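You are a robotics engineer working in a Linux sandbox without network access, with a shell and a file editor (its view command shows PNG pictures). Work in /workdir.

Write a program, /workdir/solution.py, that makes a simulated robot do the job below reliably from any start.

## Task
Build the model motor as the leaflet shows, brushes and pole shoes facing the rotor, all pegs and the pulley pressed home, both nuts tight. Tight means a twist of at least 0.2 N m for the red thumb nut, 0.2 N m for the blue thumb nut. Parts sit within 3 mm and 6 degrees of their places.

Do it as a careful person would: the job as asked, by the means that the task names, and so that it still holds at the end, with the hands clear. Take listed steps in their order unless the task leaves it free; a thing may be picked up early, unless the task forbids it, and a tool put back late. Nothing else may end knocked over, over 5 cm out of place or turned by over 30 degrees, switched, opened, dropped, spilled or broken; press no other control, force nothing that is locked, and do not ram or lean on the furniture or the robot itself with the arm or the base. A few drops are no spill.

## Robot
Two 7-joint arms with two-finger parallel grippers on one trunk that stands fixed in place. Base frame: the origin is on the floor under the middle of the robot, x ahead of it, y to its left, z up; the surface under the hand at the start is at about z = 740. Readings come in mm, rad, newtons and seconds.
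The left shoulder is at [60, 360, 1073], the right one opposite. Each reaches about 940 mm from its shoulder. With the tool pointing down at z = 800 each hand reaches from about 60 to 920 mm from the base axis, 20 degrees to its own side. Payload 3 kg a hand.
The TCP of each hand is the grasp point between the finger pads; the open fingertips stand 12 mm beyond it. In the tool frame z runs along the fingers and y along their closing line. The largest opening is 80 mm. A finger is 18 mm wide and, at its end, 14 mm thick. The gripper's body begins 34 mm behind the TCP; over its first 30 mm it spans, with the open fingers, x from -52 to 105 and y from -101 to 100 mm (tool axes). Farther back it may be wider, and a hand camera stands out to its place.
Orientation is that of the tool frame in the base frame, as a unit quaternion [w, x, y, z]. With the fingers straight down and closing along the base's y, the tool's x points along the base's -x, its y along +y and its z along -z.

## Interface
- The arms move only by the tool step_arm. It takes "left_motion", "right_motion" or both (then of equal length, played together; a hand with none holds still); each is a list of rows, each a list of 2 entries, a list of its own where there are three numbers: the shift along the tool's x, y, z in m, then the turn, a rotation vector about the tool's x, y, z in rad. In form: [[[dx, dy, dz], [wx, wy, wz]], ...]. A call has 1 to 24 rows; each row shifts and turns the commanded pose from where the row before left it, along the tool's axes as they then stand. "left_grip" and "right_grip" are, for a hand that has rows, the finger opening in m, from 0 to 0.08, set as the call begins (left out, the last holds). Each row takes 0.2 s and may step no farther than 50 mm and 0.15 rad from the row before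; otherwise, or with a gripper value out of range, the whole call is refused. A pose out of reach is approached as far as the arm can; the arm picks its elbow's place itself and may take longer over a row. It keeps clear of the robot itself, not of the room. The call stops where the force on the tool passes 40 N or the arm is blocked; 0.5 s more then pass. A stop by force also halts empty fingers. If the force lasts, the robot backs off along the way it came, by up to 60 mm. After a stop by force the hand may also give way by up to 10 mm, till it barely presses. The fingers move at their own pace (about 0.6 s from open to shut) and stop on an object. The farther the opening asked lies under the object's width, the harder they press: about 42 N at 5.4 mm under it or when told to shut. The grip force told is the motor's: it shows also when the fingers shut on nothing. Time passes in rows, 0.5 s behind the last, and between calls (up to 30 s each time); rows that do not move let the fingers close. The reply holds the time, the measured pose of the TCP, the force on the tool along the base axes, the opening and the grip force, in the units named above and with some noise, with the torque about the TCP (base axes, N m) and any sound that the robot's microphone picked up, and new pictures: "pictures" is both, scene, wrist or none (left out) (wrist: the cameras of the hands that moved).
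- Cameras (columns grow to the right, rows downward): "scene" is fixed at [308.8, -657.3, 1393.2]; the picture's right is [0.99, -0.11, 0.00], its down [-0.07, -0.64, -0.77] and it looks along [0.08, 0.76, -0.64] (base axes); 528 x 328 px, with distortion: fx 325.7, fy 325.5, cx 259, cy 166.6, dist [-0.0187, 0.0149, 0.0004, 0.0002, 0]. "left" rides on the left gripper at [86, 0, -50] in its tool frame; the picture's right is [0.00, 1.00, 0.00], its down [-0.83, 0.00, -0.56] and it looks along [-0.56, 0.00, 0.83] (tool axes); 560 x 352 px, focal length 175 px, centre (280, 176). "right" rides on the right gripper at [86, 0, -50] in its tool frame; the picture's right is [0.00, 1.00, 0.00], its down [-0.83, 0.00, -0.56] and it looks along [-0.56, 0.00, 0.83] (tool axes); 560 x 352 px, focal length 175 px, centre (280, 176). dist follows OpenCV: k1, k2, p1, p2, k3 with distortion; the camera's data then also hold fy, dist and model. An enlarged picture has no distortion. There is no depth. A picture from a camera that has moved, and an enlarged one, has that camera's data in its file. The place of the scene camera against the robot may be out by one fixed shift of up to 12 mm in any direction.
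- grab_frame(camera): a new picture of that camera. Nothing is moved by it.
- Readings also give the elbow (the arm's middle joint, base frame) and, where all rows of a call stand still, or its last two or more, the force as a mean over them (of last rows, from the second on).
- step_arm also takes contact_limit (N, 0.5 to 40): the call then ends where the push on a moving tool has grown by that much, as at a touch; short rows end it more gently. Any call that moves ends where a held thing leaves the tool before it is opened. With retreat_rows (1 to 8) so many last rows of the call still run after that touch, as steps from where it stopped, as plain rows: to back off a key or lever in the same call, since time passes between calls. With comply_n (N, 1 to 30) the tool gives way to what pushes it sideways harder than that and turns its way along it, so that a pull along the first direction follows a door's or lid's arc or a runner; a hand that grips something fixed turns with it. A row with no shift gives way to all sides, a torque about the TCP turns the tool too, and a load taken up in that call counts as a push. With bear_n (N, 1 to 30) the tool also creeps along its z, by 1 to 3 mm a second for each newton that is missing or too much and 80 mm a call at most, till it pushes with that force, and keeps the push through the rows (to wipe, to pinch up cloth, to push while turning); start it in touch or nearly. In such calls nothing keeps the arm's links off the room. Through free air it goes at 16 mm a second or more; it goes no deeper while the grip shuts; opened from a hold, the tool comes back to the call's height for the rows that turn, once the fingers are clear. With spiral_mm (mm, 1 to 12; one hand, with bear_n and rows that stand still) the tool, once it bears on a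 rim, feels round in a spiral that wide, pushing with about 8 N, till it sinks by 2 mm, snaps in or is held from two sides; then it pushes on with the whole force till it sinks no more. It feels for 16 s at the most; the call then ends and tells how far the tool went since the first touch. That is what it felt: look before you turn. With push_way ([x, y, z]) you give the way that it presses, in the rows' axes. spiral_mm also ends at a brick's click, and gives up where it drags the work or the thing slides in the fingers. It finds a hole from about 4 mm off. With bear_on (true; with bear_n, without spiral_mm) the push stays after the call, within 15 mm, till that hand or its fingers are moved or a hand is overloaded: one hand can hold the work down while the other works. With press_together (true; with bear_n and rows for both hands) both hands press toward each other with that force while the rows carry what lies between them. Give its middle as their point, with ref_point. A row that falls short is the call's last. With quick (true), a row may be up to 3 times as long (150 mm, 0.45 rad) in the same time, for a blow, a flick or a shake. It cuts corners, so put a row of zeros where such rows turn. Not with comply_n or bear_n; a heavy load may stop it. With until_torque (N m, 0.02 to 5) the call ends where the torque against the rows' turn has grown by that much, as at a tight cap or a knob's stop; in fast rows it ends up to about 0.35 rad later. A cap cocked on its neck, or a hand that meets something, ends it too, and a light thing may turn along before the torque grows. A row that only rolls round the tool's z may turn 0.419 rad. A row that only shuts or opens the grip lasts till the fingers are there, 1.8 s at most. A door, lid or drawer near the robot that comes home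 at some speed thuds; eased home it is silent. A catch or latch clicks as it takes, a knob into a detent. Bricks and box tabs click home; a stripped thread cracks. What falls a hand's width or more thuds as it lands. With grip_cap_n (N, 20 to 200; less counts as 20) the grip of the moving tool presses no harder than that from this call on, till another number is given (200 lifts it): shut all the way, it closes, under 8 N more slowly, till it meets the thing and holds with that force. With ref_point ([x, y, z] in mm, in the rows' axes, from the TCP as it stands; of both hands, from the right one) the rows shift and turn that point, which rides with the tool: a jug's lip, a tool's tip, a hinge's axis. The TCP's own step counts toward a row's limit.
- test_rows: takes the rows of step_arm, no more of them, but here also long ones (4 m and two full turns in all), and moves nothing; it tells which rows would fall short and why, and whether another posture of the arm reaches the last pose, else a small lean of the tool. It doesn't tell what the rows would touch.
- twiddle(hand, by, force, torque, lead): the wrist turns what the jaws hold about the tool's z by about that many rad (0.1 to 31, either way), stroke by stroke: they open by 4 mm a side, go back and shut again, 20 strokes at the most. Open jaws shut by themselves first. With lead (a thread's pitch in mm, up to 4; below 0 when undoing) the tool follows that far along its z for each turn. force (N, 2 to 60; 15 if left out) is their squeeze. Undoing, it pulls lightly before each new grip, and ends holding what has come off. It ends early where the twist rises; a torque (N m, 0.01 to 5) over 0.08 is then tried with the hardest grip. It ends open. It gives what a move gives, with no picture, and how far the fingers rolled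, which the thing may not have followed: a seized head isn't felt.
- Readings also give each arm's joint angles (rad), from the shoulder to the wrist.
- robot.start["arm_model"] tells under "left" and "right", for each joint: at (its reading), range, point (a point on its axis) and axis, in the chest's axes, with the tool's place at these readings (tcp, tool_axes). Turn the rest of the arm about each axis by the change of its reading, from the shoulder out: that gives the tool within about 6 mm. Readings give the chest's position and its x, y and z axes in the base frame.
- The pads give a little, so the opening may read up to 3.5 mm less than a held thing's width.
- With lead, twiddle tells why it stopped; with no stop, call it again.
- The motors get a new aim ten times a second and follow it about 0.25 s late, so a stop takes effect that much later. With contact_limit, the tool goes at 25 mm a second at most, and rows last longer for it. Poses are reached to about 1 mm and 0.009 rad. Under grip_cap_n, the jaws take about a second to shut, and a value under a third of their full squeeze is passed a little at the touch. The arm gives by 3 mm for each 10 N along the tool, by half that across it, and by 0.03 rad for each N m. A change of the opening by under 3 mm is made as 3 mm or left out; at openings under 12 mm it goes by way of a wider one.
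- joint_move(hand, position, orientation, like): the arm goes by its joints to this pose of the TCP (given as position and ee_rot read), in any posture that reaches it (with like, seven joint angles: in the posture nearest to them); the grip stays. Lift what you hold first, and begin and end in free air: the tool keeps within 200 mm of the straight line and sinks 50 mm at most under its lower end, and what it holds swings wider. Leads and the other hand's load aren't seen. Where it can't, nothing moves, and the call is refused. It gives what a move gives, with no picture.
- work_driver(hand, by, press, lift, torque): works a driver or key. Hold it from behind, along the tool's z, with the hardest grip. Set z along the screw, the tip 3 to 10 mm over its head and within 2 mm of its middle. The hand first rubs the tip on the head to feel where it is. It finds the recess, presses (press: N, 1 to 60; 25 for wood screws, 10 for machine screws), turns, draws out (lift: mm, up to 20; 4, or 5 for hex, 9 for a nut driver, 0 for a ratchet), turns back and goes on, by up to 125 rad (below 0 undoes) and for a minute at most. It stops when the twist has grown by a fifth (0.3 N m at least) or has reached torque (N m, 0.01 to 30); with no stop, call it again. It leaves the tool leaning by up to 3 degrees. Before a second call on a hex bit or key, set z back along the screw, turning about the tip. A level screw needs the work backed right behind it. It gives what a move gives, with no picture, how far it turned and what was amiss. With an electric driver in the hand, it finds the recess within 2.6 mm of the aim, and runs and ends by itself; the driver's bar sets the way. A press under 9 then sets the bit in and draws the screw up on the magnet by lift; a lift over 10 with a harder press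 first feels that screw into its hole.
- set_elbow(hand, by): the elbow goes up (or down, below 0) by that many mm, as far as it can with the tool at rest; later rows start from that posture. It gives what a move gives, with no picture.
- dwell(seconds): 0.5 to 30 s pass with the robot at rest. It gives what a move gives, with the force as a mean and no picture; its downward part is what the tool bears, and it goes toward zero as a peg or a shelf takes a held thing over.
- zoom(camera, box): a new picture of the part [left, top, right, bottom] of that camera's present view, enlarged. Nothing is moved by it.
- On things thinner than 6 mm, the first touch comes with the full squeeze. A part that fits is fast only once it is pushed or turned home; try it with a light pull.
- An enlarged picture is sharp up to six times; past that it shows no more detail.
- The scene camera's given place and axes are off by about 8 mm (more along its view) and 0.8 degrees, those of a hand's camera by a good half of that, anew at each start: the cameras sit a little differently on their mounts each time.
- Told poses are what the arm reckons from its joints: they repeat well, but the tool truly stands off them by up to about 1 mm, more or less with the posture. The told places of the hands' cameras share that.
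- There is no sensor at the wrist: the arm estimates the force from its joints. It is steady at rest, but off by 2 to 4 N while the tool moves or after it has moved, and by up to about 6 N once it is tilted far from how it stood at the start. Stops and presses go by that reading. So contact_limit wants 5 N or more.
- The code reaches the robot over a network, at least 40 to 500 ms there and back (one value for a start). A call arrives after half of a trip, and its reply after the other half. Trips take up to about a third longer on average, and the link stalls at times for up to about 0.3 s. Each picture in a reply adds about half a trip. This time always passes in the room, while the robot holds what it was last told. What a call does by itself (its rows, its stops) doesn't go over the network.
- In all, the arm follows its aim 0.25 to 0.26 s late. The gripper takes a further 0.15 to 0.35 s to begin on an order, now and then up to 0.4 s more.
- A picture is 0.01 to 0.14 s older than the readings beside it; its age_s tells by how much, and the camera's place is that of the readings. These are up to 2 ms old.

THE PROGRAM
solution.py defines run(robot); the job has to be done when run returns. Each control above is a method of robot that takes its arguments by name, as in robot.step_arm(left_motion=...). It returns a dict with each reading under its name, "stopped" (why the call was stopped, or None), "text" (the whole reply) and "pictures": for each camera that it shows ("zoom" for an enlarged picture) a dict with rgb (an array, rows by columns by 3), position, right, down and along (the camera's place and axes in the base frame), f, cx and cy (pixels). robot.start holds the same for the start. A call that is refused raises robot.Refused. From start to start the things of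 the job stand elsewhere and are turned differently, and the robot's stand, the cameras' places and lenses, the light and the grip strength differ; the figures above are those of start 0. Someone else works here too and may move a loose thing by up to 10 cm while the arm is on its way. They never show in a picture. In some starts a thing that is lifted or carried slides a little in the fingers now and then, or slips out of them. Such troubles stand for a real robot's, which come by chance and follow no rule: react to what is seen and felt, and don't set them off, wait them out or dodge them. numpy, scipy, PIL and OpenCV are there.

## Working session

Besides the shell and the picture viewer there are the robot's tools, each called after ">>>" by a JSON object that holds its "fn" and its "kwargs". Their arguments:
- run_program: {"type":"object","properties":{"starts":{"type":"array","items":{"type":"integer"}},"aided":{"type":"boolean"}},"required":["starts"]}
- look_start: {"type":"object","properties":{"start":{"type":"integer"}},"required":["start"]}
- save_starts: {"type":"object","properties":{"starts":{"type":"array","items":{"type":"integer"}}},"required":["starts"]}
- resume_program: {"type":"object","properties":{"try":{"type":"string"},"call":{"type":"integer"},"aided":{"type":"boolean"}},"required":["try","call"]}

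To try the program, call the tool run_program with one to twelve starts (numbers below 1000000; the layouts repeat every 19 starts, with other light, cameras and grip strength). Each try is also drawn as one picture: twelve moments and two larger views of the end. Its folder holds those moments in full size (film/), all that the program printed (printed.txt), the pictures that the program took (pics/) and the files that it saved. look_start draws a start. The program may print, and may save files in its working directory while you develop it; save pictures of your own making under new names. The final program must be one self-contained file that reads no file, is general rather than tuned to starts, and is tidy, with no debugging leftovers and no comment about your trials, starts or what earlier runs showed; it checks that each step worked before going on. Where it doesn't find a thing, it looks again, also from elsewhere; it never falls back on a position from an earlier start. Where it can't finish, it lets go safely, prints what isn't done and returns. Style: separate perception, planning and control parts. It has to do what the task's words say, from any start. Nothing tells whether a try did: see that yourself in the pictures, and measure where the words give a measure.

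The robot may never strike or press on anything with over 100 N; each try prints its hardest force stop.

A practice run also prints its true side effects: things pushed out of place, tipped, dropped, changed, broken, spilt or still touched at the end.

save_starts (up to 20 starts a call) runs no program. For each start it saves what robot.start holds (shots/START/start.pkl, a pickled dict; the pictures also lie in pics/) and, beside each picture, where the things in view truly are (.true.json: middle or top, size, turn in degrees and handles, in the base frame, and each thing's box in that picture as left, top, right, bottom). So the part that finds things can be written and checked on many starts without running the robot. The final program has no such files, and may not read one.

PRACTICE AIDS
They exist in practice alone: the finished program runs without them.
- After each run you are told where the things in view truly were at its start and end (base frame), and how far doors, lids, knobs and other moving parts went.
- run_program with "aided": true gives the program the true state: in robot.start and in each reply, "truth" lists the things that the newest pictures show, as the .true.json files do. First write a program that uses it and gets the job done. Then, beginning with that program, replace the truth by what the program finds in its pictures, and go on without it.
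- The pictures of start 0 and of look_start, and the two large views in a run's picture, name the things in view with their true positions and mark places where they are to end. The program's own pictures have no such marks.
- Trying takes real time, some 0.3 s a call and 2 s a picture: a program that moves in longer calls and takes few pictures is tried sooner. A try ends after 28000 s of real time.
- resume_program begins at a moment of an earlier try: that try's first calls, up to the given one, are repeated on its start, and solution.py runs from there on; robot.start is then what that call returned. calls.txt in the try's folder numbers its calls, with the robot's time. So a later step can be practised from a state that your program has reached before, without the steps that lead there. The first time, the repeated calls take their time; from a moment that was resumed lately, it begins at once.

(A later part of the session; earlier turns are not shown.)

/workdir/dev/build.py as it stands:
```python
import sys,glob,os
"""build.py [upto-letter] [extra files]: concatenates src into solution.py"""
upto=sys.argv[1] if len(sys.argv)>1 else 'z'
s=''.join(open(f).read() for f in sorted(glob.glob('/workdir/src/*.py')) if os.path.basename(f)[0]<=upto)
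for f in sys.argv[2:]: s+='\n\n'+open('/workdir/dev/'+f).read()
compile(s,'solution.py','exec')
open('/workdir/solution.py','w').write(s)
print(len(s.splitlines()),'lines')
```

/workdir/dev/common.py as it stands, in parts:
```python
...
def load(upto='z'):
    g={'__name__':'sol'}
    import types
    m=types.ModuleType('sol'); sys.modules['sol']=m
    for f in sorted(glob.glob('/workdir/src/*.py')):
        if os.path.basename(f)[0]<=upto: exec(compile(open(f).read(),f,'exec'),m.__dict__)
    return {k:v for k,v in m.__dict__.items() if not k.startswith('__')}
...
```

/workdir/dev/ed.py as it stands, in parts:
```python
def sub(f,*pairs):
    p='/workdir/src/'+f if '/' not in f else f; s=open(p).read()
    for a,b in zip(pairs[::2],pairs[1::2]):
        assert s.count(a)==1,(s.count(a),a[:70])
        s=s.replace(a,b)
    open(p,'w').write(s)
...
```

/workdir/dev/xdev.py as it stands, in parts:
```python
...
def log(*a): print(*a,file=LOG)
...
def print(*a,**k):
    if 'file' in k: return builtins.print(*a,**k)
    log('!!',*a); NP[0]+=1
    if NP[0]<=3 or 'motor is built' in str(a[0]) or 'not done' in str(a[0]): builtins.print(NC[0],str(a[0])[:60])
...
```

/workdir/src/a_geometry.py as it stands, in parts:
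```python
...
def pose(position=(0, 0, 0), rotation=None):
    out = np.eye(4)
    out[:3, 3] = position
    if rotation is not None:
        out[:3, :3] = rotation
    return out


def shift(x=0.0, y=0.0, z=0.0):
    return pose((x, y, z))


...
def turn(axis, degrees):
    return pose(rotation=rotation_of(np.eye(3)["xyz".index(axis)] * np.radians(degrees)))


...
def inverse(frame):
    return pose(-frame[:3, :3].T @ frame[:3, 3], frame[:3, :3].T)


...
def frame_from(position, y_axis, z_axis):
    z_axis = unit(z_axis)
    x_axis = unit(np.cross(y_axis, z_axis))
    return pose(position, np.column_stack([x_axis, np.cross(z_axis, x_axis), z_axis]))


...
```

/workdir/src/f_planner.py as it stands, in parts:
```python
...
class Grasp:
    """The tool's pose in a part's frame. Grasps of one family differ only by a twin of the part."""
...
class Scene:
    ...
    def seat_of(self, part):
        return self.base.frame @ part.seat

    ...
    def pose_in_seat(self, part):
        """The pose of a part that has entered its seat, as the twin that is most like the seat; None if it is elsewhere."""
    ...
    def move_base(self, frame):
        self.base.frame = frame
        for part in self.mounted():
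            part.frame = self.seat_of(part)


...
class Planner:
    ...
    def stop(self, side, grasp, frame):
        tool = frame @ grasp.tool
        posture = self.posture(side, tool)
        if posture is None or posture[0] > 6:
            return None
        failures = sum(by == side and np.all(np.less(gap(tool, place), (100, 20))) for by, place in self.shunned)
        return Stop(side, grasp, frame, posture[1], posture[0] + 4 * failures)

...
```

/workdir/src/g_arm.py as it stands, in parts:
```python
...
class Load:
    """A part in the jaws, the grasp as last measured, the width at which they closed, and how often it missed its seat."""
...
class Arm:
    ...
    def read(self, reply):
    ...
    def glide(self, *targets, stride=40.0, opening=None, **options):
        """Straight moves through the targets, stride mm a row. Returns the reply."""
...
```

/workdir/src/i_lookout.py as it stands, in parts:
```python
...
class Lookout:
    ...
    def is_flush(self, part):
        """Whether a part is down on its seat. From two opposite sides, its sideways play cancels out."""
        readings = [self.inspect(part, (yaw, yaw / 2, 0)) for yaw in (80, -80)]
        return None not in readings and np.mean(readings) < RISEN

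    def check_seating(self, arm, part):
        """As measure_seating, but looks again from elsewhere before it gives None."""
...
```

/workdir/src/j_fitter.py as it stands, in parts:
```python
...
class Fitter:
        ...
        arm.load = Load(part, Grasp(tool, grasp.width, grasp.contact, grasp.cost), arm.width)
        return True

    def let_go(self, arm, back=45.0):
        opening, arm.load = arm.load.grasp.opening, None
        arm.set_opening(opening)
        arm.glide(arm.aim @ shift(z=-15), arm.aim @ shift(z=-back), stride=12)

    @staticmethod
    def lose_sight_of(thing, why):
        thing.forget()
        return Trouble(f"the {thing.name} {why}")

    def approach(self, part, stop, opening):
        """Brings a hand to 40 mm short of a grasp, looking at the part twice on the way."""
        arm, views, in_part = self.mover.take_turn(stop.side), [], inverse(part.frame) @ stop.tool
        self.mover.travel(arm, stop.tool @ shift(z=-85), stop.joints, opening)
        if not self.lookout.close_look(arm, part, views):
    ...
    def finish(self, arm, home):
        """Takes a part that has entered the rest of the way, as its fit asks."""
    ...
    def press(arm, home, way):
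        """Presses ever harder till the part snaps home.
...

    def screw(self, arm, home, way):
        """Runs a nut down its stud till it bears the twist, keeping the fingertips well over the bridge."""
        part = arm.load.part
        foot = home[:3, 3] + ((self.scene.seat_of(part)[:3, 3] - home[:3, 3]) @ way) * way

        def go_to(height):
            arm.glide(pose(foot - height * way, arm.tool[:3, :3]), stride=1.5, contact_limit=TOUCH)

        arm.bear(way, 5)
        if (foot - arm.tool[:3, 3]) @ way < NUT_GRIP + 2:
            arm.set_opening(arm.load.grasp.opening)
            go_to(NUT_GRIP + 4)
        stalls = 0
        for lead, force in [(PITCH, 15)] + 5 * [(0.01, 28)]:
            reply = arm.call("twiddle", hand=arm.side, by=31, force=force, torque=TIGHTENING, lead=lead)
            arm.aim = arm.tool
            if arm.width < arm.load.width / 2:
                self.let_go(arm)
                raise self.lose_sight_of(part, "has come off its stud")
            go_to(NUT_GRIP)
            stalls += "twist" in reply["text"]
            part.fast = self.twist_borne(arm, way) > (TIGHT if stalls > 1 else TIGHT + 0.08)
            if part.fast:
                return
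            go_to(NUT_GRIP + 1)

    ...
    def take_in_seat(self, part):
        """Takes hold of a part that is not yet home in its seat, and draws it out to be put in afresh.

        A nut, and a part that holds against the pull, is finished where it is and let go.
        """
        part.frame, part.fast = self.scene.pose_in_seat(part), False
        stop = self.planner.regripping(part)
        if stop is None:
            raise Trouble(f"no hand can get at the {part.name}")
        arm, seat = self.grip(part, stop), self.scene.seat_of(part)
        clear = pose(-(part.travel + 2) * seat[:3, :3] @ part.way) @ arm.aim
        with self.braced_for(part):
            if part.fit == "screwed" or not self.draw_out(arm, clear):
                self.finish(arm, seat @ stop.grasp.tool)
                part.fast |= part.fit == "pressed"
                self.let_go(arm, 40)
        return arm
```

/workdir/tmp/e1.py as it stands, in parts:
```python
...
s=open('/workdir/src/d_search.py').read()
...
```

```bash
cd /workdir && grep -n "def brush_shape" -A14 src/b_kit.py; grep -n "def rotor_shape" -A14 src/b_kit.py; cat > solution.py <<'EOF'
import numpy as np
def show(r,tag):
    print(tag, r['right_position'], r['right_ee_rot'], r['right_contact_force'], r['right_moment'], r['right_gripper_width'], r['stopped'], [l for l in r['text'].split('\n') if 'heard' in l])
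    for t in r.get('truth',[]) or []:
        if 'green' in t['name'] or 'yellow' in t['name'] or 'motor base' in t['name']: print('   ',{k:v for k,v in t.items() if k!='box'})
def run(robot):
    show(robot.start,'start')
    r=robot.step_arm(right_motion=[[[0,0,0],[0,0,0]]]*3,pictures='both'); show(r,'still')
EOF
```

```text
36:def brush_shape(colour):
37-    return Shape([box((-6.75, 6.75), (-12.75, 12.75), (0.25, 47.75), colour), peg(0, -7, 14), peg(0, 7, 14),
38-                  box((-4, 4), (13, 19), (32, 40), "brass"), box((-3, 3), (19, 23.3), (33, 39), "black")])
39-
40-
41-def shoe_shape(colour):
42-    lip = [[(11, 38), (11, 56), (13.5, 56), (13.5, 46)], [(13.5, 46), (13.5, 56), (19, 56), (19, 53.5)]]
43-    solids = [box((-18, 18), (-11, 11), (0, 56), colour), peg(-9.5, 0, 14), peg(9.5, 0, 14),
44-              lathe([(7.9, 56), (7.9, 82.5), (6.5, 84)], "iron"),
45-              lathe([(2.8, 84), (2.8, 102), (2, 103)], "metal", sides=12)]
46-    solids += [Solid([(x, y, z) for x in (-18, 18) for y, z in piece], colour, outline=False) for piece in lip]
47-    rim = [(11, 38), (13.5, 46), (19, 53.5), (19, 56), (11, 56)]
48-    strokes = [(np.array([x, *a]), np.array([x, *b]), unit([x, 0, 0])) for x in (-18, 18) for a, b in zip(rim, rim[1:])]
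49-    strokes += [(np.array([-18, 19, 56.0]), np.array([18, 19, 56.0]), facing) for facing in (UP, unit([0, 1, -0.5]))]
50-    return Shape(solids, strokes)
53:def rotor_shape():
54-    def drum(profile, colour):
55-        return lathe(profile, colour, ALONG_X)
56-
57-    return Shape([drum([(20, -10), (20, 30)], "iron"), drum([(3, -87), (4, -86), (4, 85), (3, 86)], "metal"),
58-                  drum([(7, -66), (7, -61)], "brass"), drum([(7, 45), (7, 50)], "brass"),
59-                  drum([(8.8, -50), (8.8, -26)], "copper"),
60-                  drum([(12, -18), (16.3, -15.3), (18, -13), (18, -10)], "copper"),
61-                  drum([(18, 30), (18, 33), (16.3, 35.3), (12, 38)], "copper")])
62-
63-
64-def pulley_shape():
65-    profiles = [[(17, -8), (17, -6), (13, -2)], [(13, -2), (13, 2)], [(13, 2), (17, 6), (17, 8)]]
66-    return Shape([lathe(profile, "orange", ALONG_X, sides=32) for profile in profiles],
67-                 circle(np.array([0, 0, -8.0]), 5.1, -1, ALONG_X))
```

>>> {"fn": "resume_program", "kwargs": {"try": "047_start84", "call": 551, "aided": true}}

```text
start 84: the program ran to its end; ended at 796 s after 1 calls; force stops 0; side effects: mo green brush is still touched; picture: runs/049_start84/film.png
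truly, at the start (base frame, mm): motor rotor middle [278.0, -150.0, 770.0], turned -179.0 degrees; field coil middle [579.0, -34.0, 753.0], turned -16.0 degrees; field coil middle [598.0, -168.0, 753.0], turned -98.0 degrees; steel bridge middle [522.0, 310.0, 745.0], turned -117.0 degrees; black bearing post middle [585.0, 110.0, 747.0], turned 91.0 degrees; white bearing post middle [596.0, -310.0, 747.0], turned 47.0 degrees; black bearing cap middle [305.0, 203.0, 747.0], turned 164.0 degrees; white bearing cap middle [345.0, -216.0, 747.0], turned -79.0 degrees; orange pulley middle [301.0, -439.0, 762.0], turned -154.0 degrees; yellow brush holder middle [459.0, 220.0, 747.0], turned -2.0 degrees; green brush holder middle [349.0, -354.0, 747.0], turned 43.0 degrees; red pole shoe middle [314.0, 48.0, 755.0], turned -33.0 degrees; blue pole shoe middle [400.0, -522.0, 753.0], turned 64.0 degrees; red thumb nut middle [274.0, 155.0, 747.0], turned 3.0 degrees; blue thumb nut middle [412.0, -438.0, 747.0], turned 176.0 degrees; motor parts holder middle [475.0, 105.0, 750.0], turned -90.0 degrees
truly, at the end (base frame, mm): motor rotor middle [450.0, -95.0, 798.0], turned 0.0 degrees; field coil middle [579.0, -34.0, 753.0], turned -16.0 degrees; field coil middle [598.0, -168.0, 753.0], turned -98.0 degrees; steel bridge middle [522.0, 310.0, 745.0], turned -117.0 degrees; black bearing post middle [450.0, -22.0, 776.0], turned 90.0 degrees; white bearing post middle [450.0, -154.0, 776.0], turned -90.0 degrees; black bearing cap middle [450.0, -22.0, 806.0], turned -90.0 degrees; white bearing cap middle [450.0, -154.0, 806.0], turned 90.0 degrees; orange pulley middle [450.0, -178.0, 798.0], turned 179.0 degrees; yellow brush holder middle [422.0, -58.0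, 779.0], turned -90.0 degrees; green brush holder middle [479.0, -57.0, 780.0], turned -90.0 degrees; red pole shoe middle [314.0, 48.0, 755.0], turned -33.0 degrees; blue pole shoe middle [400.0, -522.0, 753.0], turned 64.0 degrees; red thumb nut middle [274.0, 155.0, 747.0], turned 3.0 degrees; blue thumb nut middle [412.0, -438.0, 747.0], turned 176.0 degrees; motor base middle [450.0, -96.0, 751.0], turned -90.0 degrees
start [487.2, -56.9, 816.4] [0.002, 1.0, -0.003, -0.008] [-4.6, -4.8, 34.2] [-0.13, 0.16, 0.23] 13.0 None []
    {'name': 'yellow brush holder', 'centre': [422.0, -58.0, 779.0], 'size': [14.0, 36.0, 62.0], 'yaw': -90.0, 'tilt': 1, 'foot_top_z': [748.0, 810.0]}
    {'name': 'green brush holder', 'centre': [479.0, -57.0, 781.0], 'size': [14.0, 36.0, 62.0], 'yaw': -90.0, 'tilt': 3, 'foot_top_z': [749.0, 812.0]}
    {'name': 'motor base', 'centre': [450.0, -96.0, 751.0], 'size': [190.0, 130.0, 22.0], 'yaw': -90.0, 'tilt': 0, 'foot_top_z': [740.0, 762.0]}
still [487.2, -56.8, 816.4] [0.002, 1.0, -0.003, -0.008] [-4.5, -4.8, 33.9] [-0.12, 0.15, 0.23] 13.0 None []
    {'name': 'yellow brush holder', 'centre': [422.0, -58.0, 779.0], 'size': [14.0, 36.0, 62.0], 'yaw': -90.0, 'tilt': 1, 'foot_top_z': [748.0, 810.0]}
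    {'name': 'green brush holder', 'centre': [479.0, -57.0, 780.0], 'size': [14.0, 36.0, 62.0], 'yaw': -90.0, 'tilt': 3, 'foot_top_z': [749.0, 812.0]}
    {'name': 'motor base', 'centre': [450.0, -96.0, 751.0], 'size': [190.0, 130.0, 22.0], 'yaw': -90.0, 'tilt': 0, 'foot_top_z': [740.0, 762.0]}
```

```bash
cd /workdir && cat > dev/x84.py <<'EOF'
import numpy as np
from scipy.spatial.transform import Rotation as R
ST=[[0,0,0],[0,0,0]]
class A:
    def __init__(s,robot): s.robot=robot; s.r=robot.start; s.show('start')
    def rot(s):
        w,x,y,z=s.r['right_ee_rot']; return R.from_quat([x,y,z,w]).as_matrix()
    def show(s,tag):
        r=s.r; g=[(t['centre'],t['tilt'],t['foot_top_z']) for t in r.get('truth',[]) or [] if 'green' in t['name']]
        print(tag, r['right_position'], np.round(np.degrees((R.from_matrix(s.rot())*R.from_quat([1,0,0,0]).inv()).as_rotvec()),1), r['right_contact_force'], r['right_moment'], r['right_gripper_width'], (r['stopped'] or '')[:30], [l for l in r['text'].split('\n') if 'heard' in l],g)
    def go(s,tag,d=(0,0,0),w=(0,0,0),n=1,**k):
        M=s.rot().T
        rows=[[(M@np.array(d)/1000/n).tolist(),(M@np.radians(w)/n).tolist()]]*n
        s.r=s.robot.step_arm(right_motion=rows,pictures='scene',**k); s.show(tag)
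def run(robot):
    a=A(robot)
    exec(open('/workdir/dev/x84_v.py').read())
EOF
cat > dev/x84_v.py <<'EOF'
a.go('17',(0,0,-2),n=1)
a.go('20',(0,0,-3),n=1)
a.go('still',n=2)
a.go('up',(0,0,12),n=4)
a.go('open',right_grip=0.022)
a.go('still',n=2)
EOF
cp dev/x84.py solution.py
```

```text
(no output)
```

>>> {"fn": "resume_program", "kwargs": {"try": "047_start84", "call": 551, "aided": true}}

```text
start 84: the program ran to its end; ended at 802 s after 6 calls; force stops 1, the hardest at 43 N; side effects: none; picture: runs/050_start84/film.png
truly, at the start (base frame, mm): motor rotor middle [278.0, -150.0, 770.0], turned -179.0 degrees; field coil middle [579.0, -34.0, 753.0], turned -16.0 degrees; field coil middle [598.0, -168.0, 753.0], turned -98.0 degrees; steel bridge middle [522.0, 310.0, 745.0], turned -117.0 degrees; black bearing post middle [585.0, 110.0, 747.0], turned 91.0 degrees; white bearing post middle [596.0, -310.0, 747.0], turned 47.0 degrees; black bearing cap middle [305.0, 203.0, 747.0], turned 164.0 degrees; white bearing cap middle [345.0, -216.0, 747.0], turned -79.0 degrees; orange pulley middle [301.0, -439.0, 762.0], turned -154.0 degrees; yellow brush holder middle [459.0, 220.0, 747.0], turned -2.0 degrees; green brush holder middle [349.0, -354.0, 747.0], turned 43.0 degrees; red pole shoe middle [314.0, 48.0, 755.0], turned -33.0 degrees; blue pole shoe middle [400.0, -522.0, 753.0], turned 64.0 degrees; red thumb nut middle [274.0, 155.0, 747.0], turned 3.0 degrees; blue thumb nut middle [412.0, -438.0, 747.0], turned 176.0 degrees; motor parts holder middle [475.0, 105.0, 750.0], turned -90.0 degrees
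truly, at the end (base frame, mm): motor rotor middle [452.0, -93.0, 798.0], turned 0.0 degrees; field coil middle [579.0, -34.0, 753.0], turned -16.0 degrees; field coil middle [598.0, -168.0, 753.0], turned -98.0 degrees; steel bridge middle [522.0, 310.0, 745.0], turned -117.0 degrees; black bearing post middle [452.0, -20.0, 776.0], turned 89.0 degrees; white bearing post middle [451.0, -152.0, 776.0], turned -90.0 degrees; black bearing cap middle [453.0, -20.0, 806.0], turned -91.0 degrees; white bearing cap middle [451.0, -152.0, 806.0], turned 90.0 degrees; orange pulley middle [451.0, -176.0, 798.0], turned 179.0 degrees; yellow brush holder middle [425.0, -56.0, 779.0], turned -90.0 degrees; green brush holder middle [481.0, -57.0, 781.0], turned -90.0 degrees; red pole shoe middle [314.0, 48.0, 755.0], turned -33.0 degrees; blue pole shoe middle [400.0, -522.0, 753.0], turned 64.0 degrees; red thumb nut middle [274.0, 155.0, 747.0], turned 3.0 degrees; blue thumb nut middle [412.0, -438.0, 747.0], turned 176.0 degrees; motor base middle [452.0, -94.0, 751.0], turned -90.0 degrees
start [487.2, -56.9, 816.4] [-0.2  0.9 -0.3] [-4.6, -4.8, 34.2] [-0.13, 0.16, 0.23] 13.0  [] [([479.0, -57.0, 781.0], 3, [749.0, 812.0])]
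17 [487.3, -56.8, 816.2] [-0.1  0.8 -0.3] [-6.0, -5.9, 38.3] [-0.13, 0.14, 0.21] 13.0  [] [([479.0, -57.0, 781.0], 3, [749.0, 812.0])]
20 [487.8, -57.5, 814.6] [-0.2  0.8 -0.5] [-2.2, -0.8, 0.2] [0.0, 0.03, 0.1] 13.0 stopped in row 1 (right hand): [] [([479.0, -58.0, 780.0], 3, [749.0, 812.0])]
still [487.8, -57.4, 814.6] [-0.3  0.8 -0.5] [-2.3, -2.1, 1.2] [-0.04, -0.01, 0.11] 13.0  [] [([479.0, -58.0, 780.0], 3, [749.0, 812.0])]
up [487.1, -57.5, 821.1] [ 0.   0.5 -0.3] [-1.4, -1.3, -14.5] [0.05, -0.31, -0.06] 13.0  [] [([479.0, -57.0, 787.0], 1, [755.0, 818.0])]
open [487.9, -57.1, 821.7] [ 0.1  0.3 -0.5] [1.1, -0.9, -1.1] [0.07, 0.08, 0.0] 22.0  [] [([481.0, -57.0, 781.0], 2, [749.0, 812.0])]
still [487.7, -57.2, 821.4] [ 0.   0.3 -0.3] [1.1, -0.8, -1.1] [0.07, 0.07, 0.02] 22.0  [] [([481.0, -57.0, 781.0], 2, [749.0, 812.0])]
```

```bash
cd /workdir && cat > dev/x84_v.py <<'EOF'
a.go('ease',(0,0,2),n=1)
for k in range(6):
    a.go('rock',(-0.9,0,0),(0,-1,0),n=1)
    if 'snap' in a.r['text']: break
a.go('still',n=2)
EOF
```

```text
(no output)
```

>>> {"fn": "resume_program", "kwargs": {"try": "047_start84", "call": 551, "aided": true}}

```text
start 84: the program ran to its end; ended at 798 s after 3 calls; force stops 0; side effects: mo green brush is still touched; picture: runs/051_start84/film.png
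truly, at the start (base frame, mm): motor rotor middle [278.0, -150.0, 770.0], turned -179.0 degrees; field coil middle [579.0, -34.0, 753.0], turned -16.0 degrees; field coil middle [598.0, -168.0, 753.0], turned -98.0 degrees; steel bridge middle [522.0, 310.0, 745.0], turned -117.0 degrees; black bearing post middle [585.0, 110.0, 747.0], turned 91.0 degrees; white bearing post middle [596.0, -310.0, 747.0], turned 47.0 degrees; black bearing cap middle [305.0, 203.0, 747.0], turned 164.0 degrees; white bearing cap middle [345.0, -216.0, 747.0], turned -79.0 degrees; orange pulley middle [301.0, -439.0, 762.0], turned -154.0 degrees; yellow brush holder middle [459.0, 220.0, 747.0], turned -2.0 degrees; green brush holder middle [349.0, -354.0, 747.0], turned 43.0 degrees; red pole shoe middle [314.0, 48.0, 755.0], turned -33.0 degrees; blue pole shoe middle [400.0, -522.0, 753.0], turned 64.0 degrees; red thumb nut middle [274.0, 155.0, 747.0], turned 3.0 degrees; blue thumb nut middle [412.0, -438.0, 747.0], turned 176.0 degrees; motor parts holder middle [475.0, 105.0, 750.0], turned -90.0 degrees
truly, at the end (base frame, mm): motor rotor middle [450.0, -95.0, 798.0], turned 0.0 degrees; field coil middle [579.0, -34.0, 753.0], turned -16.0 degrees; field coil middle [598.0, -168.0, 753.0], turned -98.0 degrees; steel bridge middle [522.0, 310.0, 745.0], turned -117.0 degrees; black bearing post middle [450.0, -22.0, 776.0], turned 90.0 degrees; white bearing post middle [450.0, -154.0, 776.0], turned -90.0 degrees; black bearing cap middle [450.0, -22.0, 806.0], turned -90.0 degrees; white bearing cap middle [450.0, -154.0, 806.0], turned 90.0 degrees; orange pulley middle [450.0, -178.0, 798.0], turned 179.0 degrees; yellow brush holder middle [422.0, -58.0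, 779.0], turned -90.0 degrees; green brush holder middle [478.0, -58.0, 780.0], turned -90.0 degrees; red pole shoe middle [314.0, 48.0, 755.0], turned -33.0 degrees; blue pole shoe middle [400.0, -522.0, 753.0], turned 64.0 degrees; red thumb nut middle [274.0, 155.0, 747.0], turned 3.0 degrees; blue thumb nut middle [412.0, -438.0, 747.0], turned 176.0 degrees; motor base middle [450.0, -96.0, 751.0], turned -90.0 degrees
start [487.2, -56.9, 816.4] [-0.2  0.9 -0.3] [-4.6, -4.8, 34.2] [-0.13, 0.16, 0.23] 13.0  [] [([479.0, -57.0, 781.0], 3, [749.0, 812.0])]
ease [487.2, -56.8, 816.4] [-0.2  0.9 -0.3] [-3.1, -3.9, 29.6] [-0.12, 0.16, 0.21] 13.0  [] [([479.0, -57.0, 781.0], 3, [749.0, 812.0])]
rock [486.7, -57.2, 815.3] [-0.1  0.1 -0.3] [-3.2, -3.0, 25.3] [-0.08, -0.02, 0.18] 13.0  ['heard: snap'] [([478.0, -58.0, 780.0], 2, [748.0, 811.0])]
still [486.7, -57.2, 815.3] [-0.1  0.1 -0.3] [-3.9, -3.2, 26.3] [-0.07, -0.04, 0.18] 13.0  [] [([478.0, -58.0, 780.0], 2, [748.0, 811.0])]
```

```bash
cd /workdir && grep -n "\.fast\|fast:" src/*.py | cut -c1-170; grep -n "RISEN\|^SURE\|^LIKELY\|^DOUBTFUL" src/*.py; grep -n "def pose_in_seat" -A16 src/*.py; grep -n "^def turn\|^def pose\|^def shift\|^def frame_from\|^def between" -A9 src/a_geometry.py; sed -n 180,222p src/b_kit.py
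```

```text
src/b_kit.py:207:    fast: whether it has snapped home or is screwed tight.
src/g_arm.py:66:            self.load.part.fast = True
src/j_fitter.py:181:        hover, part.fast = part.travel + HOVER, False
src/j_fitter.py:191:            if not part.fast:
src/j_fitter.py:204:            return not part.fast and entered < part.bite
src/j_fitter.py:250:            if part.fast:
src/j_fitter.py:275:            part.fast = self.twist_borne(arm, way) > (TIGHT if stalls > 1 else TIGHT + 0.08)
src/j_fitter.py:276:            if part.fast:
src/j_fitter.py:297:        part.frame, part.fast = self.scene.pose_in_seat(part), False
src/j_fitter.py:306:                part.fast |= part.fit == "pressed"
src/k_job.py:110:        return proud < HOME[part.fit] and (part.fast or part.fit == "loose")
src/k_job.py:132:                part.mounted = part.fast = self.lookout.is_flush(part)
src/d_search.py:19:SURE = 0.55
src/i_lookout.py:11:DOUBTFUL = 0.3
src/i_lookout.py:12:LIKELY = 0.45
src/i_lookout.py:13:RISEN = 1.4
src/i_lookout.py:361:        return None not in readings and np.mean(readings) < RISEN
src/f_planner.py:176:    def pose_in_seat(self, part):
src/f_planner.py-177-        """The pose of a part that has entered its seat, as the twin that is most like the seat; None if it is elsewhere."""
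src/f_planner.py-178-        if part.frame is None:
src/f_planner.py-179-            return None
src/f_planner.py-180-        seat = self.seat_of(part)
src/f_planner.py-181-        frame = min((part.frame @ twin for twin in part.twins), key=lambda twin: gap(twin, seat)[1])
src/f_planner.py-182-        out = -carry(inverse(seat), frame[:3, 3]) @ part.way
src/f_planner.py-183-        aside, askew = gap(frame, seat @ pose(-out * part.way))
src/f_planner.py-184-        return frame if -3 < out < part.travel - part.bite + 1 and aside < 3.5 and askew < 13 else None
src/f_planner.py-185-
src/f_planner.py-186-    @contextlib.contextmanager
src/f_planner.py-187-    def supposing(self, frames):
src/f_planner.py-188-        """Puts things at other places (or nowhere) for the while."""
src/f_planner.py-189-        before = {thing: thing.frame for thing in frames}
src/f_planner.py-190-        try:
src/f_planner.py-191-            for thing, frame in frames.items():
src/f_planner.py-192-                thing.frame = frame
28:def pose(position=(0, 0, 0), rotation=None):
29-    out = np.eye(4)
30-    out[:3, 3] = position
31-    if rotation is not None:
32-        out[:3, :3] = rotation
33-    return out
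34-
35-
36:def shift(x=0.0, y=0.0, z=0.0):
37-    return pose((x, y, z))
38-
39-
40-def rotation_of(vector):
41-    return cv2.Rodrigues(np.asarray(vector, float))[0]
42-
43-
44-def vector_of(rotation):
45-    return Rotation.from_matrix(rotation).as_rotvec()
--
48:def turn(axis, degrees):
49-    return pose(rotation=rotation_of(np.eye(3)["xyz".index(axis)] * np.radians(degrees)))
50-
51-
52-def twist(six):
53-    """The pose made of a shift (first three) and a rotation vector (last three)."""
54-    return pose(six[:3], rotation_of(six[3:]))
55-
56-
57-def inverse(frame):
--
70:def frame_from(position, y_axis, z_axis):
71-    z_axis = unit(z_axis)
72-    x_axis = unit(np.cross(y_axis, z_axis))
73-    return pose(position, np.column_stack([x_axis, np.cross(z_axis, x_axis), z_axis]))
74-
75-
76-def upright(axis):
77-    """A turn that makes the axis point up."""
78-    return inverse(frame_from((0, 0, 0), Y if abs(axis[1]) < 0.9 else X, axis))
79-
--
87:def between(a, b, share):
88-    swing = vector_of(a[:3, :3].T @ b[:3, :3])
89-    return pose(a[:3, 3] + share * (b[:3, 3] - a[:3, 3]), a[:3, :3] @ rotation_of(share * swing))
90-
91-
92-class Solid:
93-    """A convex body of one colour, kept as corners, planes and edges."""
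94-
95-    def __init__(self, corners, colour, outline=True):
96-        self.corners = np.asarray(corners, float)
        for (up, lift), twin, level in itertools.product(self.rests, self.twins, (0, HOLDER_HEIGHT)):
            leaning = (frame @ twin)[:3, :3] @ up
            if leaning[2] > np.cos(np.radians(degrees)):
                resting = pose(middle, rotation_of(np.cross(leaning, UP))) @ pose(-middle) @ frame
                rise = TABLE + level + lift - carry(resting, self.shape.corners)[:, 2].min()
                if abs(rise) < distance:
                    return shift(z=rise) @ resting
        return None

    def stands_still(self, frame):
        """Whether it is turned so that it would stay on a level top."""
        ups = [up for up, _ in self.rests] + self.shape.stable_ups
        return any((frame @ twin)[2, :3] @ up > 0.999 for up in ups for twin in self.twins)

    def lies_at_rest(self):
        return self.rest_near(self.frame, 1.5, 2.2) is not None


@dataclass(eq=False)
class Part(Thing):
    """A part of the motor.

    seat: its pose on the base. travel: how far it slides home along way, once it has entered.
    bite: how far it must have entered to be past the rim.
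    fit: "pressed", "loose" or "screwed". pinches: (point, closing axis, width) where jaws can hold it.
    span: how far apart along y two fingertips can bear on it to turn it on the table.
    levers: the parts that may be lifted while it is pushed on. weight: in N, for the heavy ones.
    fast: whether it has snapped home or is screwed tight.
    """
    seat: np.ndarray = None
    travel: float = 0.0
    fit: str = "pressed"
    pinches: list = field(default_factory=list)
    way: np.ndarray = field(default_factory=lambda: -Z)
    bite: float = 3.0
    span: float = 0.0
    levers: list = field(default_factory=list)
    weight: float = 0.0
    fast = False

    def odd_ups(self):
        """The axes that may point up after a fall, other than the usual ones and without look-alikes."""
```

```bash
cd /workdir && cat > tmp/e_rock.py <<'EOF'
import sys
sys.path.insert(0,'/workdir/dev')
from ed import sub, cut
s=open('/workdir/src/j_fitter.py').read()
a=s.index('    @staticmethod\n    def press(arm, home, way):'); b=s.index('    def screw(self')
s=s[:a]+'''    def press(self, arm, home, way):
        """Presses ever harder till the part snaps home; one that sticks askew is rocked about its foot under the push.

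        The arm's own spring turns overshoot into force. As it gives twice as much along the tool as across it,
        the overshoot is slanted so that the push is straight.
        """
        part, along = arm.load.part, home[:3, 2]
        seat, give = self.scene.seat_of(part), way + (way @ along) * along
        foot = frame_from(seat[:3, 3], seat[:3, 1], way)

        def at_present_depth(tool):
            return pose(((arm.tool[:3, 3] - tool[:3, 3]) @ way) * way) @ tool

        def pushes():
            for overshoot, stride in ((7, 1.5), (11, 1.5), (15, 1.5), (17, 4), (20, 6)):
                yield home, overshoot * give / (give @ way), stride
            stuck = at_present_depth(home)
            for degrees in (1.5, 3):
                for sign, axis in itertools.product((1, -1), "xy"):
                    yield foot @ turn(axis, sign * degrees) @ inverse(foot) @ stuck, 7 * give, 1.5
                yield stuck, 10.5 * give, 6

        for tool, overshoot, stride in pushes():
            arm.glide(pose(overshoot) @ tool, stride=stride)
            if part.fast:
                break
        arm.glide(at_present_depth(tool), stride=3)

'''+s[b:]
open('/workdir/src/j_fitter.py','w').write(s)
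sub('j_fitter.py','''        part.frame, part.fast = self.scene.pose_in_seat(part), False
''','''        part.frame = self.scene.pose_in_seat(part)
''','''                self.finish(arm, seat @ stop.grasp.tool)
                part.fast |= part.fit == "pressed"
''','''                has_snapped, part.fast = part.fast and part.fit == "pressed", False
                self.finish(arm, seat @ stop.grasp.tool)
                part.fast |= has_snapped
''')
sub('k_job.py','part.mounted = part.fast = self.lookout.is_flush(part)','part.mounted = self.lookout.is_flush(part)')
EOF
python3 tmp/e_rock.py
cat > dev/h5.py <<'EOF'
# resume inside the press of the green holder
_p=job.scene.parts[7]; _a=job.mover.arms['right']
job.scene.move_base(shift(0,1,0)@job.scene.base.frame)
_seat=job.scene.seat_of(_p)
_a.aim=pose((487.6,-57.2,798.2),_a.tool[:3,:3])
_home=pose((487.6,-57.2,815.0),_a.tool[:3,:3])
_p.frame=_seat; _t=inverse(_seat)@_home
_a.load=Load(_p,Grasp(_t,13.5,_t[:3,3]),13.0)
job.fitter.press(_a,_home,-Z); log('fast',_p.fast,TRUTH.get('green brush holder'))
job.fitter.let_go(_a,40)
log(job.lookout.check_seating(_a,_p),TRUTH.get('green brush holder'))
job.run=lambda:None
EOF
echo "dict(resume='048_start84/ck7',call=551,hook='h5.py')" > dev/cfg.txt; python3 dev/build.py z xdev.py
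```

```text
3161 lines
```

>>> {"fn": "resume_program", "kwargs": {"try": "047_start84", "call": 551, "aided": true}}

```text
start 84: the program ran to its end; ended at 808 s after 12 calls; force stops 1, the hardest at 40 N; side effects: none; picture: runs/052_start84/film.png
truly, at the start (base frame, mm): motor rotor middle [278.0, -150.0, 770.0], turned -179.0 degrees; field coil middle [579.0, -34.0, 753.0], turned -16.0 degrees; field coil middle [598.0, -168.0, 753.0], turned -98.0 degrees; steel bridge middle [522.0, 310.0, 745.0], turned -117.0 degrees; black bearing post middle [585.0, 110.0, 747.0], turned 91.0 degrees; white bearing post middle [596.0, -310.0, 747.0], turned 47.0 degrees; black bearing cap middle [305.0, 203.0, 747.0], turned 164.0 degrees; white bearing cap middle [345.0, -216.0, 747.0], turned -79.0 degrees; orange pulley middle [301.0, -439.0, 762.0], turned -154.0 degrees; yellow brush holder middle [459.0, 220.0, 747.0], turned -2.0 degrees; green brush holder middle [349.0, -354.0, 747.0], turned 43.0 degrees; red pole shoe middle [314.0, 48.0, 755.0], turned -33.0 degrees; blue pole shoe middle [400.0, -522.0, 753.0], turned 64.0 degrees; red thumb nut middle [274.0, 155.0, 747.0], turned 3.0 degrees; blue thumb nut middle [412.0, -438.0, 747.0], turned 176.0 degrees; motor parts holder middle [475.0, 105.0, 750.0], turned -90.0 degrees
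truly, at the end (base frame, mm): motor rotor middle [450.0, -95.0, 798.0], turned 0.0 degrees; field coil middle [579.0, -34.0, 753.0], turned -16.0 degrees; field coil middle [598.0, -168.0, 753.0], turned -98.0 degrees; steel bridge middle [522.0, 310.0, 745.0], turned -117.0 degrees; black bearing post middle [450.0, -22.0, 776.0], turned 90.0 degrees; white bearing post middle [450.0, -154.0, 775.0], turned -90.0 degrees; black bearing cap middle [450.0, -22.0, 806.0], turned -90.0 degrees; white bearing cap middle [450.0, -154.0, 806.0], turned 90.0 degrees; orange pulley middle [450.0, -178.0, 798.0], turned 179.0 degrees; yellow brush holder middle [422.0, -58.0, 779.0], turned -90.0 degrees; green brush holder middle [479.0, -58.0, 780.0], turned -90.0 degrees; red pole shoe middle [314.0, 48.0, 755.0], turned -33.0 degrees; blue pole shoe middle [400.0, -522.0, 753.0], turned 64.0 degrees; red thumb nut middle [274.0, 155.0, 747.0], turned 3.0 degrees; blue thumb nut middle [412.0, -438.0, 747.0], turned 176.0 degrees; motor base middle [450.0, -96.0, 751.0], turned -90.0 degrees
```

```bash
cd /workdir && cut -c1-260 runs/052_start84/log.txt
```

```text
 553 798.3 step r  [487.2 -57.  816.3] F [ 0.6  1.2 10.4] w 13.0 
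 554 799.5 step r  [487.2 -57.  816.3] F [-0.2 -1.5 19.8] w 13.0 
 555 800.7 step r  [487.2 -56.9 816.3] F [-3.2 -3.7 29.5] w 13.0 
 556 801.6 step r  [487.2 -56.8 816.3] F [-4.6 -4.9 34.2] w 13.0 
 557 802.6 step r  [487.2 -57.  815.4] F [-0.7 -1.4  3.2] w 13.0 row 1: the force on the tool passed its limit at 40 N heard: snap
 558 803.5 step r  [487.3 -57.1 815.4] F [-2.  -1.1  2.7] w 13.0 
fast True {'name': 'green brush holder', 'centre': [479.0, -58.0, 780.0], 'size': [14.0, 36.0, 62.0], 'yaw': -90.0, 'tilt': 2, 'foot_top_z': [748.0, 812.0]}
 559 804.7 step r right_grip=0.022 [488.5 -57.  814.6] F [ 0.7 -0.4  0.9] w 22.0 
 560 806.3 step r  [489.1 -56.7 855.4] F [ 2.4 -1.2  0.2] w 22.0 
  seat 563 proud=-0.89 sup 0.35 0.69 base [ 0.5 -0.9 -0.2][ 0.1 -0.1 -0.2] felt [0.2 0.3 0.4]
-0.8859576721864435 {'name': 'green brush holder', 'centre': [479.0, -58.0, 780.0], 'size': [14.0, 36.0, 62.0], 'yaw': -90.0, 'tilt': 2, 'foot_top_z': [748.0, 812.0]}
== end 563 1.56527115
```

```bash
cd /workdir && cat > dev/h5.py <<'EOF'
_p=job.scene.parts[7]; _a=job.mover.arms['right']
job.scene.move_base(shift(0,1,0)@job.scene.base.frame)
_p.frame=job.scene.seat_of(_p)@shift(z=2); _a.aim=_a.tool
job.mover.arms['left'].aim=job.mover.arms['left'].tool
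log(job.lookout.check_seating(_a,_p),TRUTH.get('green brush holder'))
EOF
echo "dict(resume='048_start84/ck7',call=584,hook='h5.py',stop=8)" > dev/cfg.txt; python3 dev/build.py z xdev.py
```

```text
3161 lines
```

>>> {"fn": "resume_program", "kwargs": {"try": "047_start84", "call": 584, "aided": true}}

```text
start 84: the program ran to its end; ended at 1240 s after 305 calls; force stops 57, the hardest at 55 N; side effects: none; picture: runs/053_start84/film.png
truly, at the start (base frame, mm): motor rotor middle [278.0, -150.0, 770.0], turned -179.0 degrees; field coil middle [579.0, -34.0, 753.0], turned -16.0 degrees; field coil middle [598.0, -168.0, 753.0], turned -98.0 degrees; steel bridge middle [522.0, 310.0, 745.0], turned -117.0 degrees; black bearing post middle [585.0, 110.0, 747.0], turned 91.0 degrees; white bearing post middle [596.0, -310.0, 747.0], turned 47.0 degrees; black bearing cap middle [305.0, 203.0, 747.0], turned 164.0 degrees; white bearing cap middle [345.0, -216.0, 747.0], turned -79.0 degrees; orange pulley middle [301.0, -439.0, 762.0], turned -154.0 degrees; yellow brush holder middle [459.0, 220.0, 747.0], turned -2.0 degrees; green brush holder middle [349.0, -354.0, 747.0], turned 43.0 degrees; red pole shoe middle [314.0, 48.0, 755.0], turned -33.0 degrees; blue pole shoe middle [400.0, -522.0, 753.0], turned 64.0 degrees; red thumb nut middle [274.0, 155.0, 747.0], turned 3.0 degrees; blue thumb nut middle [412.0, -438.0, 747.0], turned 176.0 degrees; motor parts holder middle [475.0, 105.0, 750.0], turned -90.0 degrees
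truly, at the end (base frame, mm): motor rotor middle [452.0, -92.0, 798.0], turned 1.0 degrees; field coil middle [579.0, -34.0, 753.0], turned -16.0 degrees; field coil middle [598.0, -168.0, 753.0], turned -98.0 degrees; steel bridge middle [522.0, 310.0, 745.0], turned -117.0 degrees; black bearing post middle [452.0, -19.0, 775.0], turned 91.0 degrees; white bearing post middle [453.0, -151.0, 775.0], turned -89.0 degrees; black bearing cap middle [452.0, -19.0, 806.0], turned -89.0 degrees; white bearing cap middle [453.0, -151.0, 806.0], turned 91.0 degrees; orange pulley middle [453.0, -175.0, 798.0], turned -179.0 degrees; yellow brush holder middle [425.0, -56.0, 779.0], turned -89.0 degrees; green brush holder middle [480.0, -55.0, 779.0], turned -89.0 degrees; red pole shoe middle [314.0, 48.0, 755.0], turned -33.0 degrees; blue pole shoe middle [400.0, -522.0, 753.0], turned 64.0 degrees; blue thumb nut middle [412.0, -438.0, 747.0], turned 176.0 degrees; pocket meter middle [435.0, -640.0, 748.0], turned -85.0 degrees; teal kit box inner wall middle [450.0, -720.0, 741.0], turned to 0.0 degrees (shut 90.0, open 0.0)
truly, parts that move: teal kit box inner wall turns from 90 (shut) to 0 (open) degrees: 0 at the start, 0 to 0 on the way, 0 at the end
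889 not done: green brush holder, red pole shoe, blue pole shoe,
```

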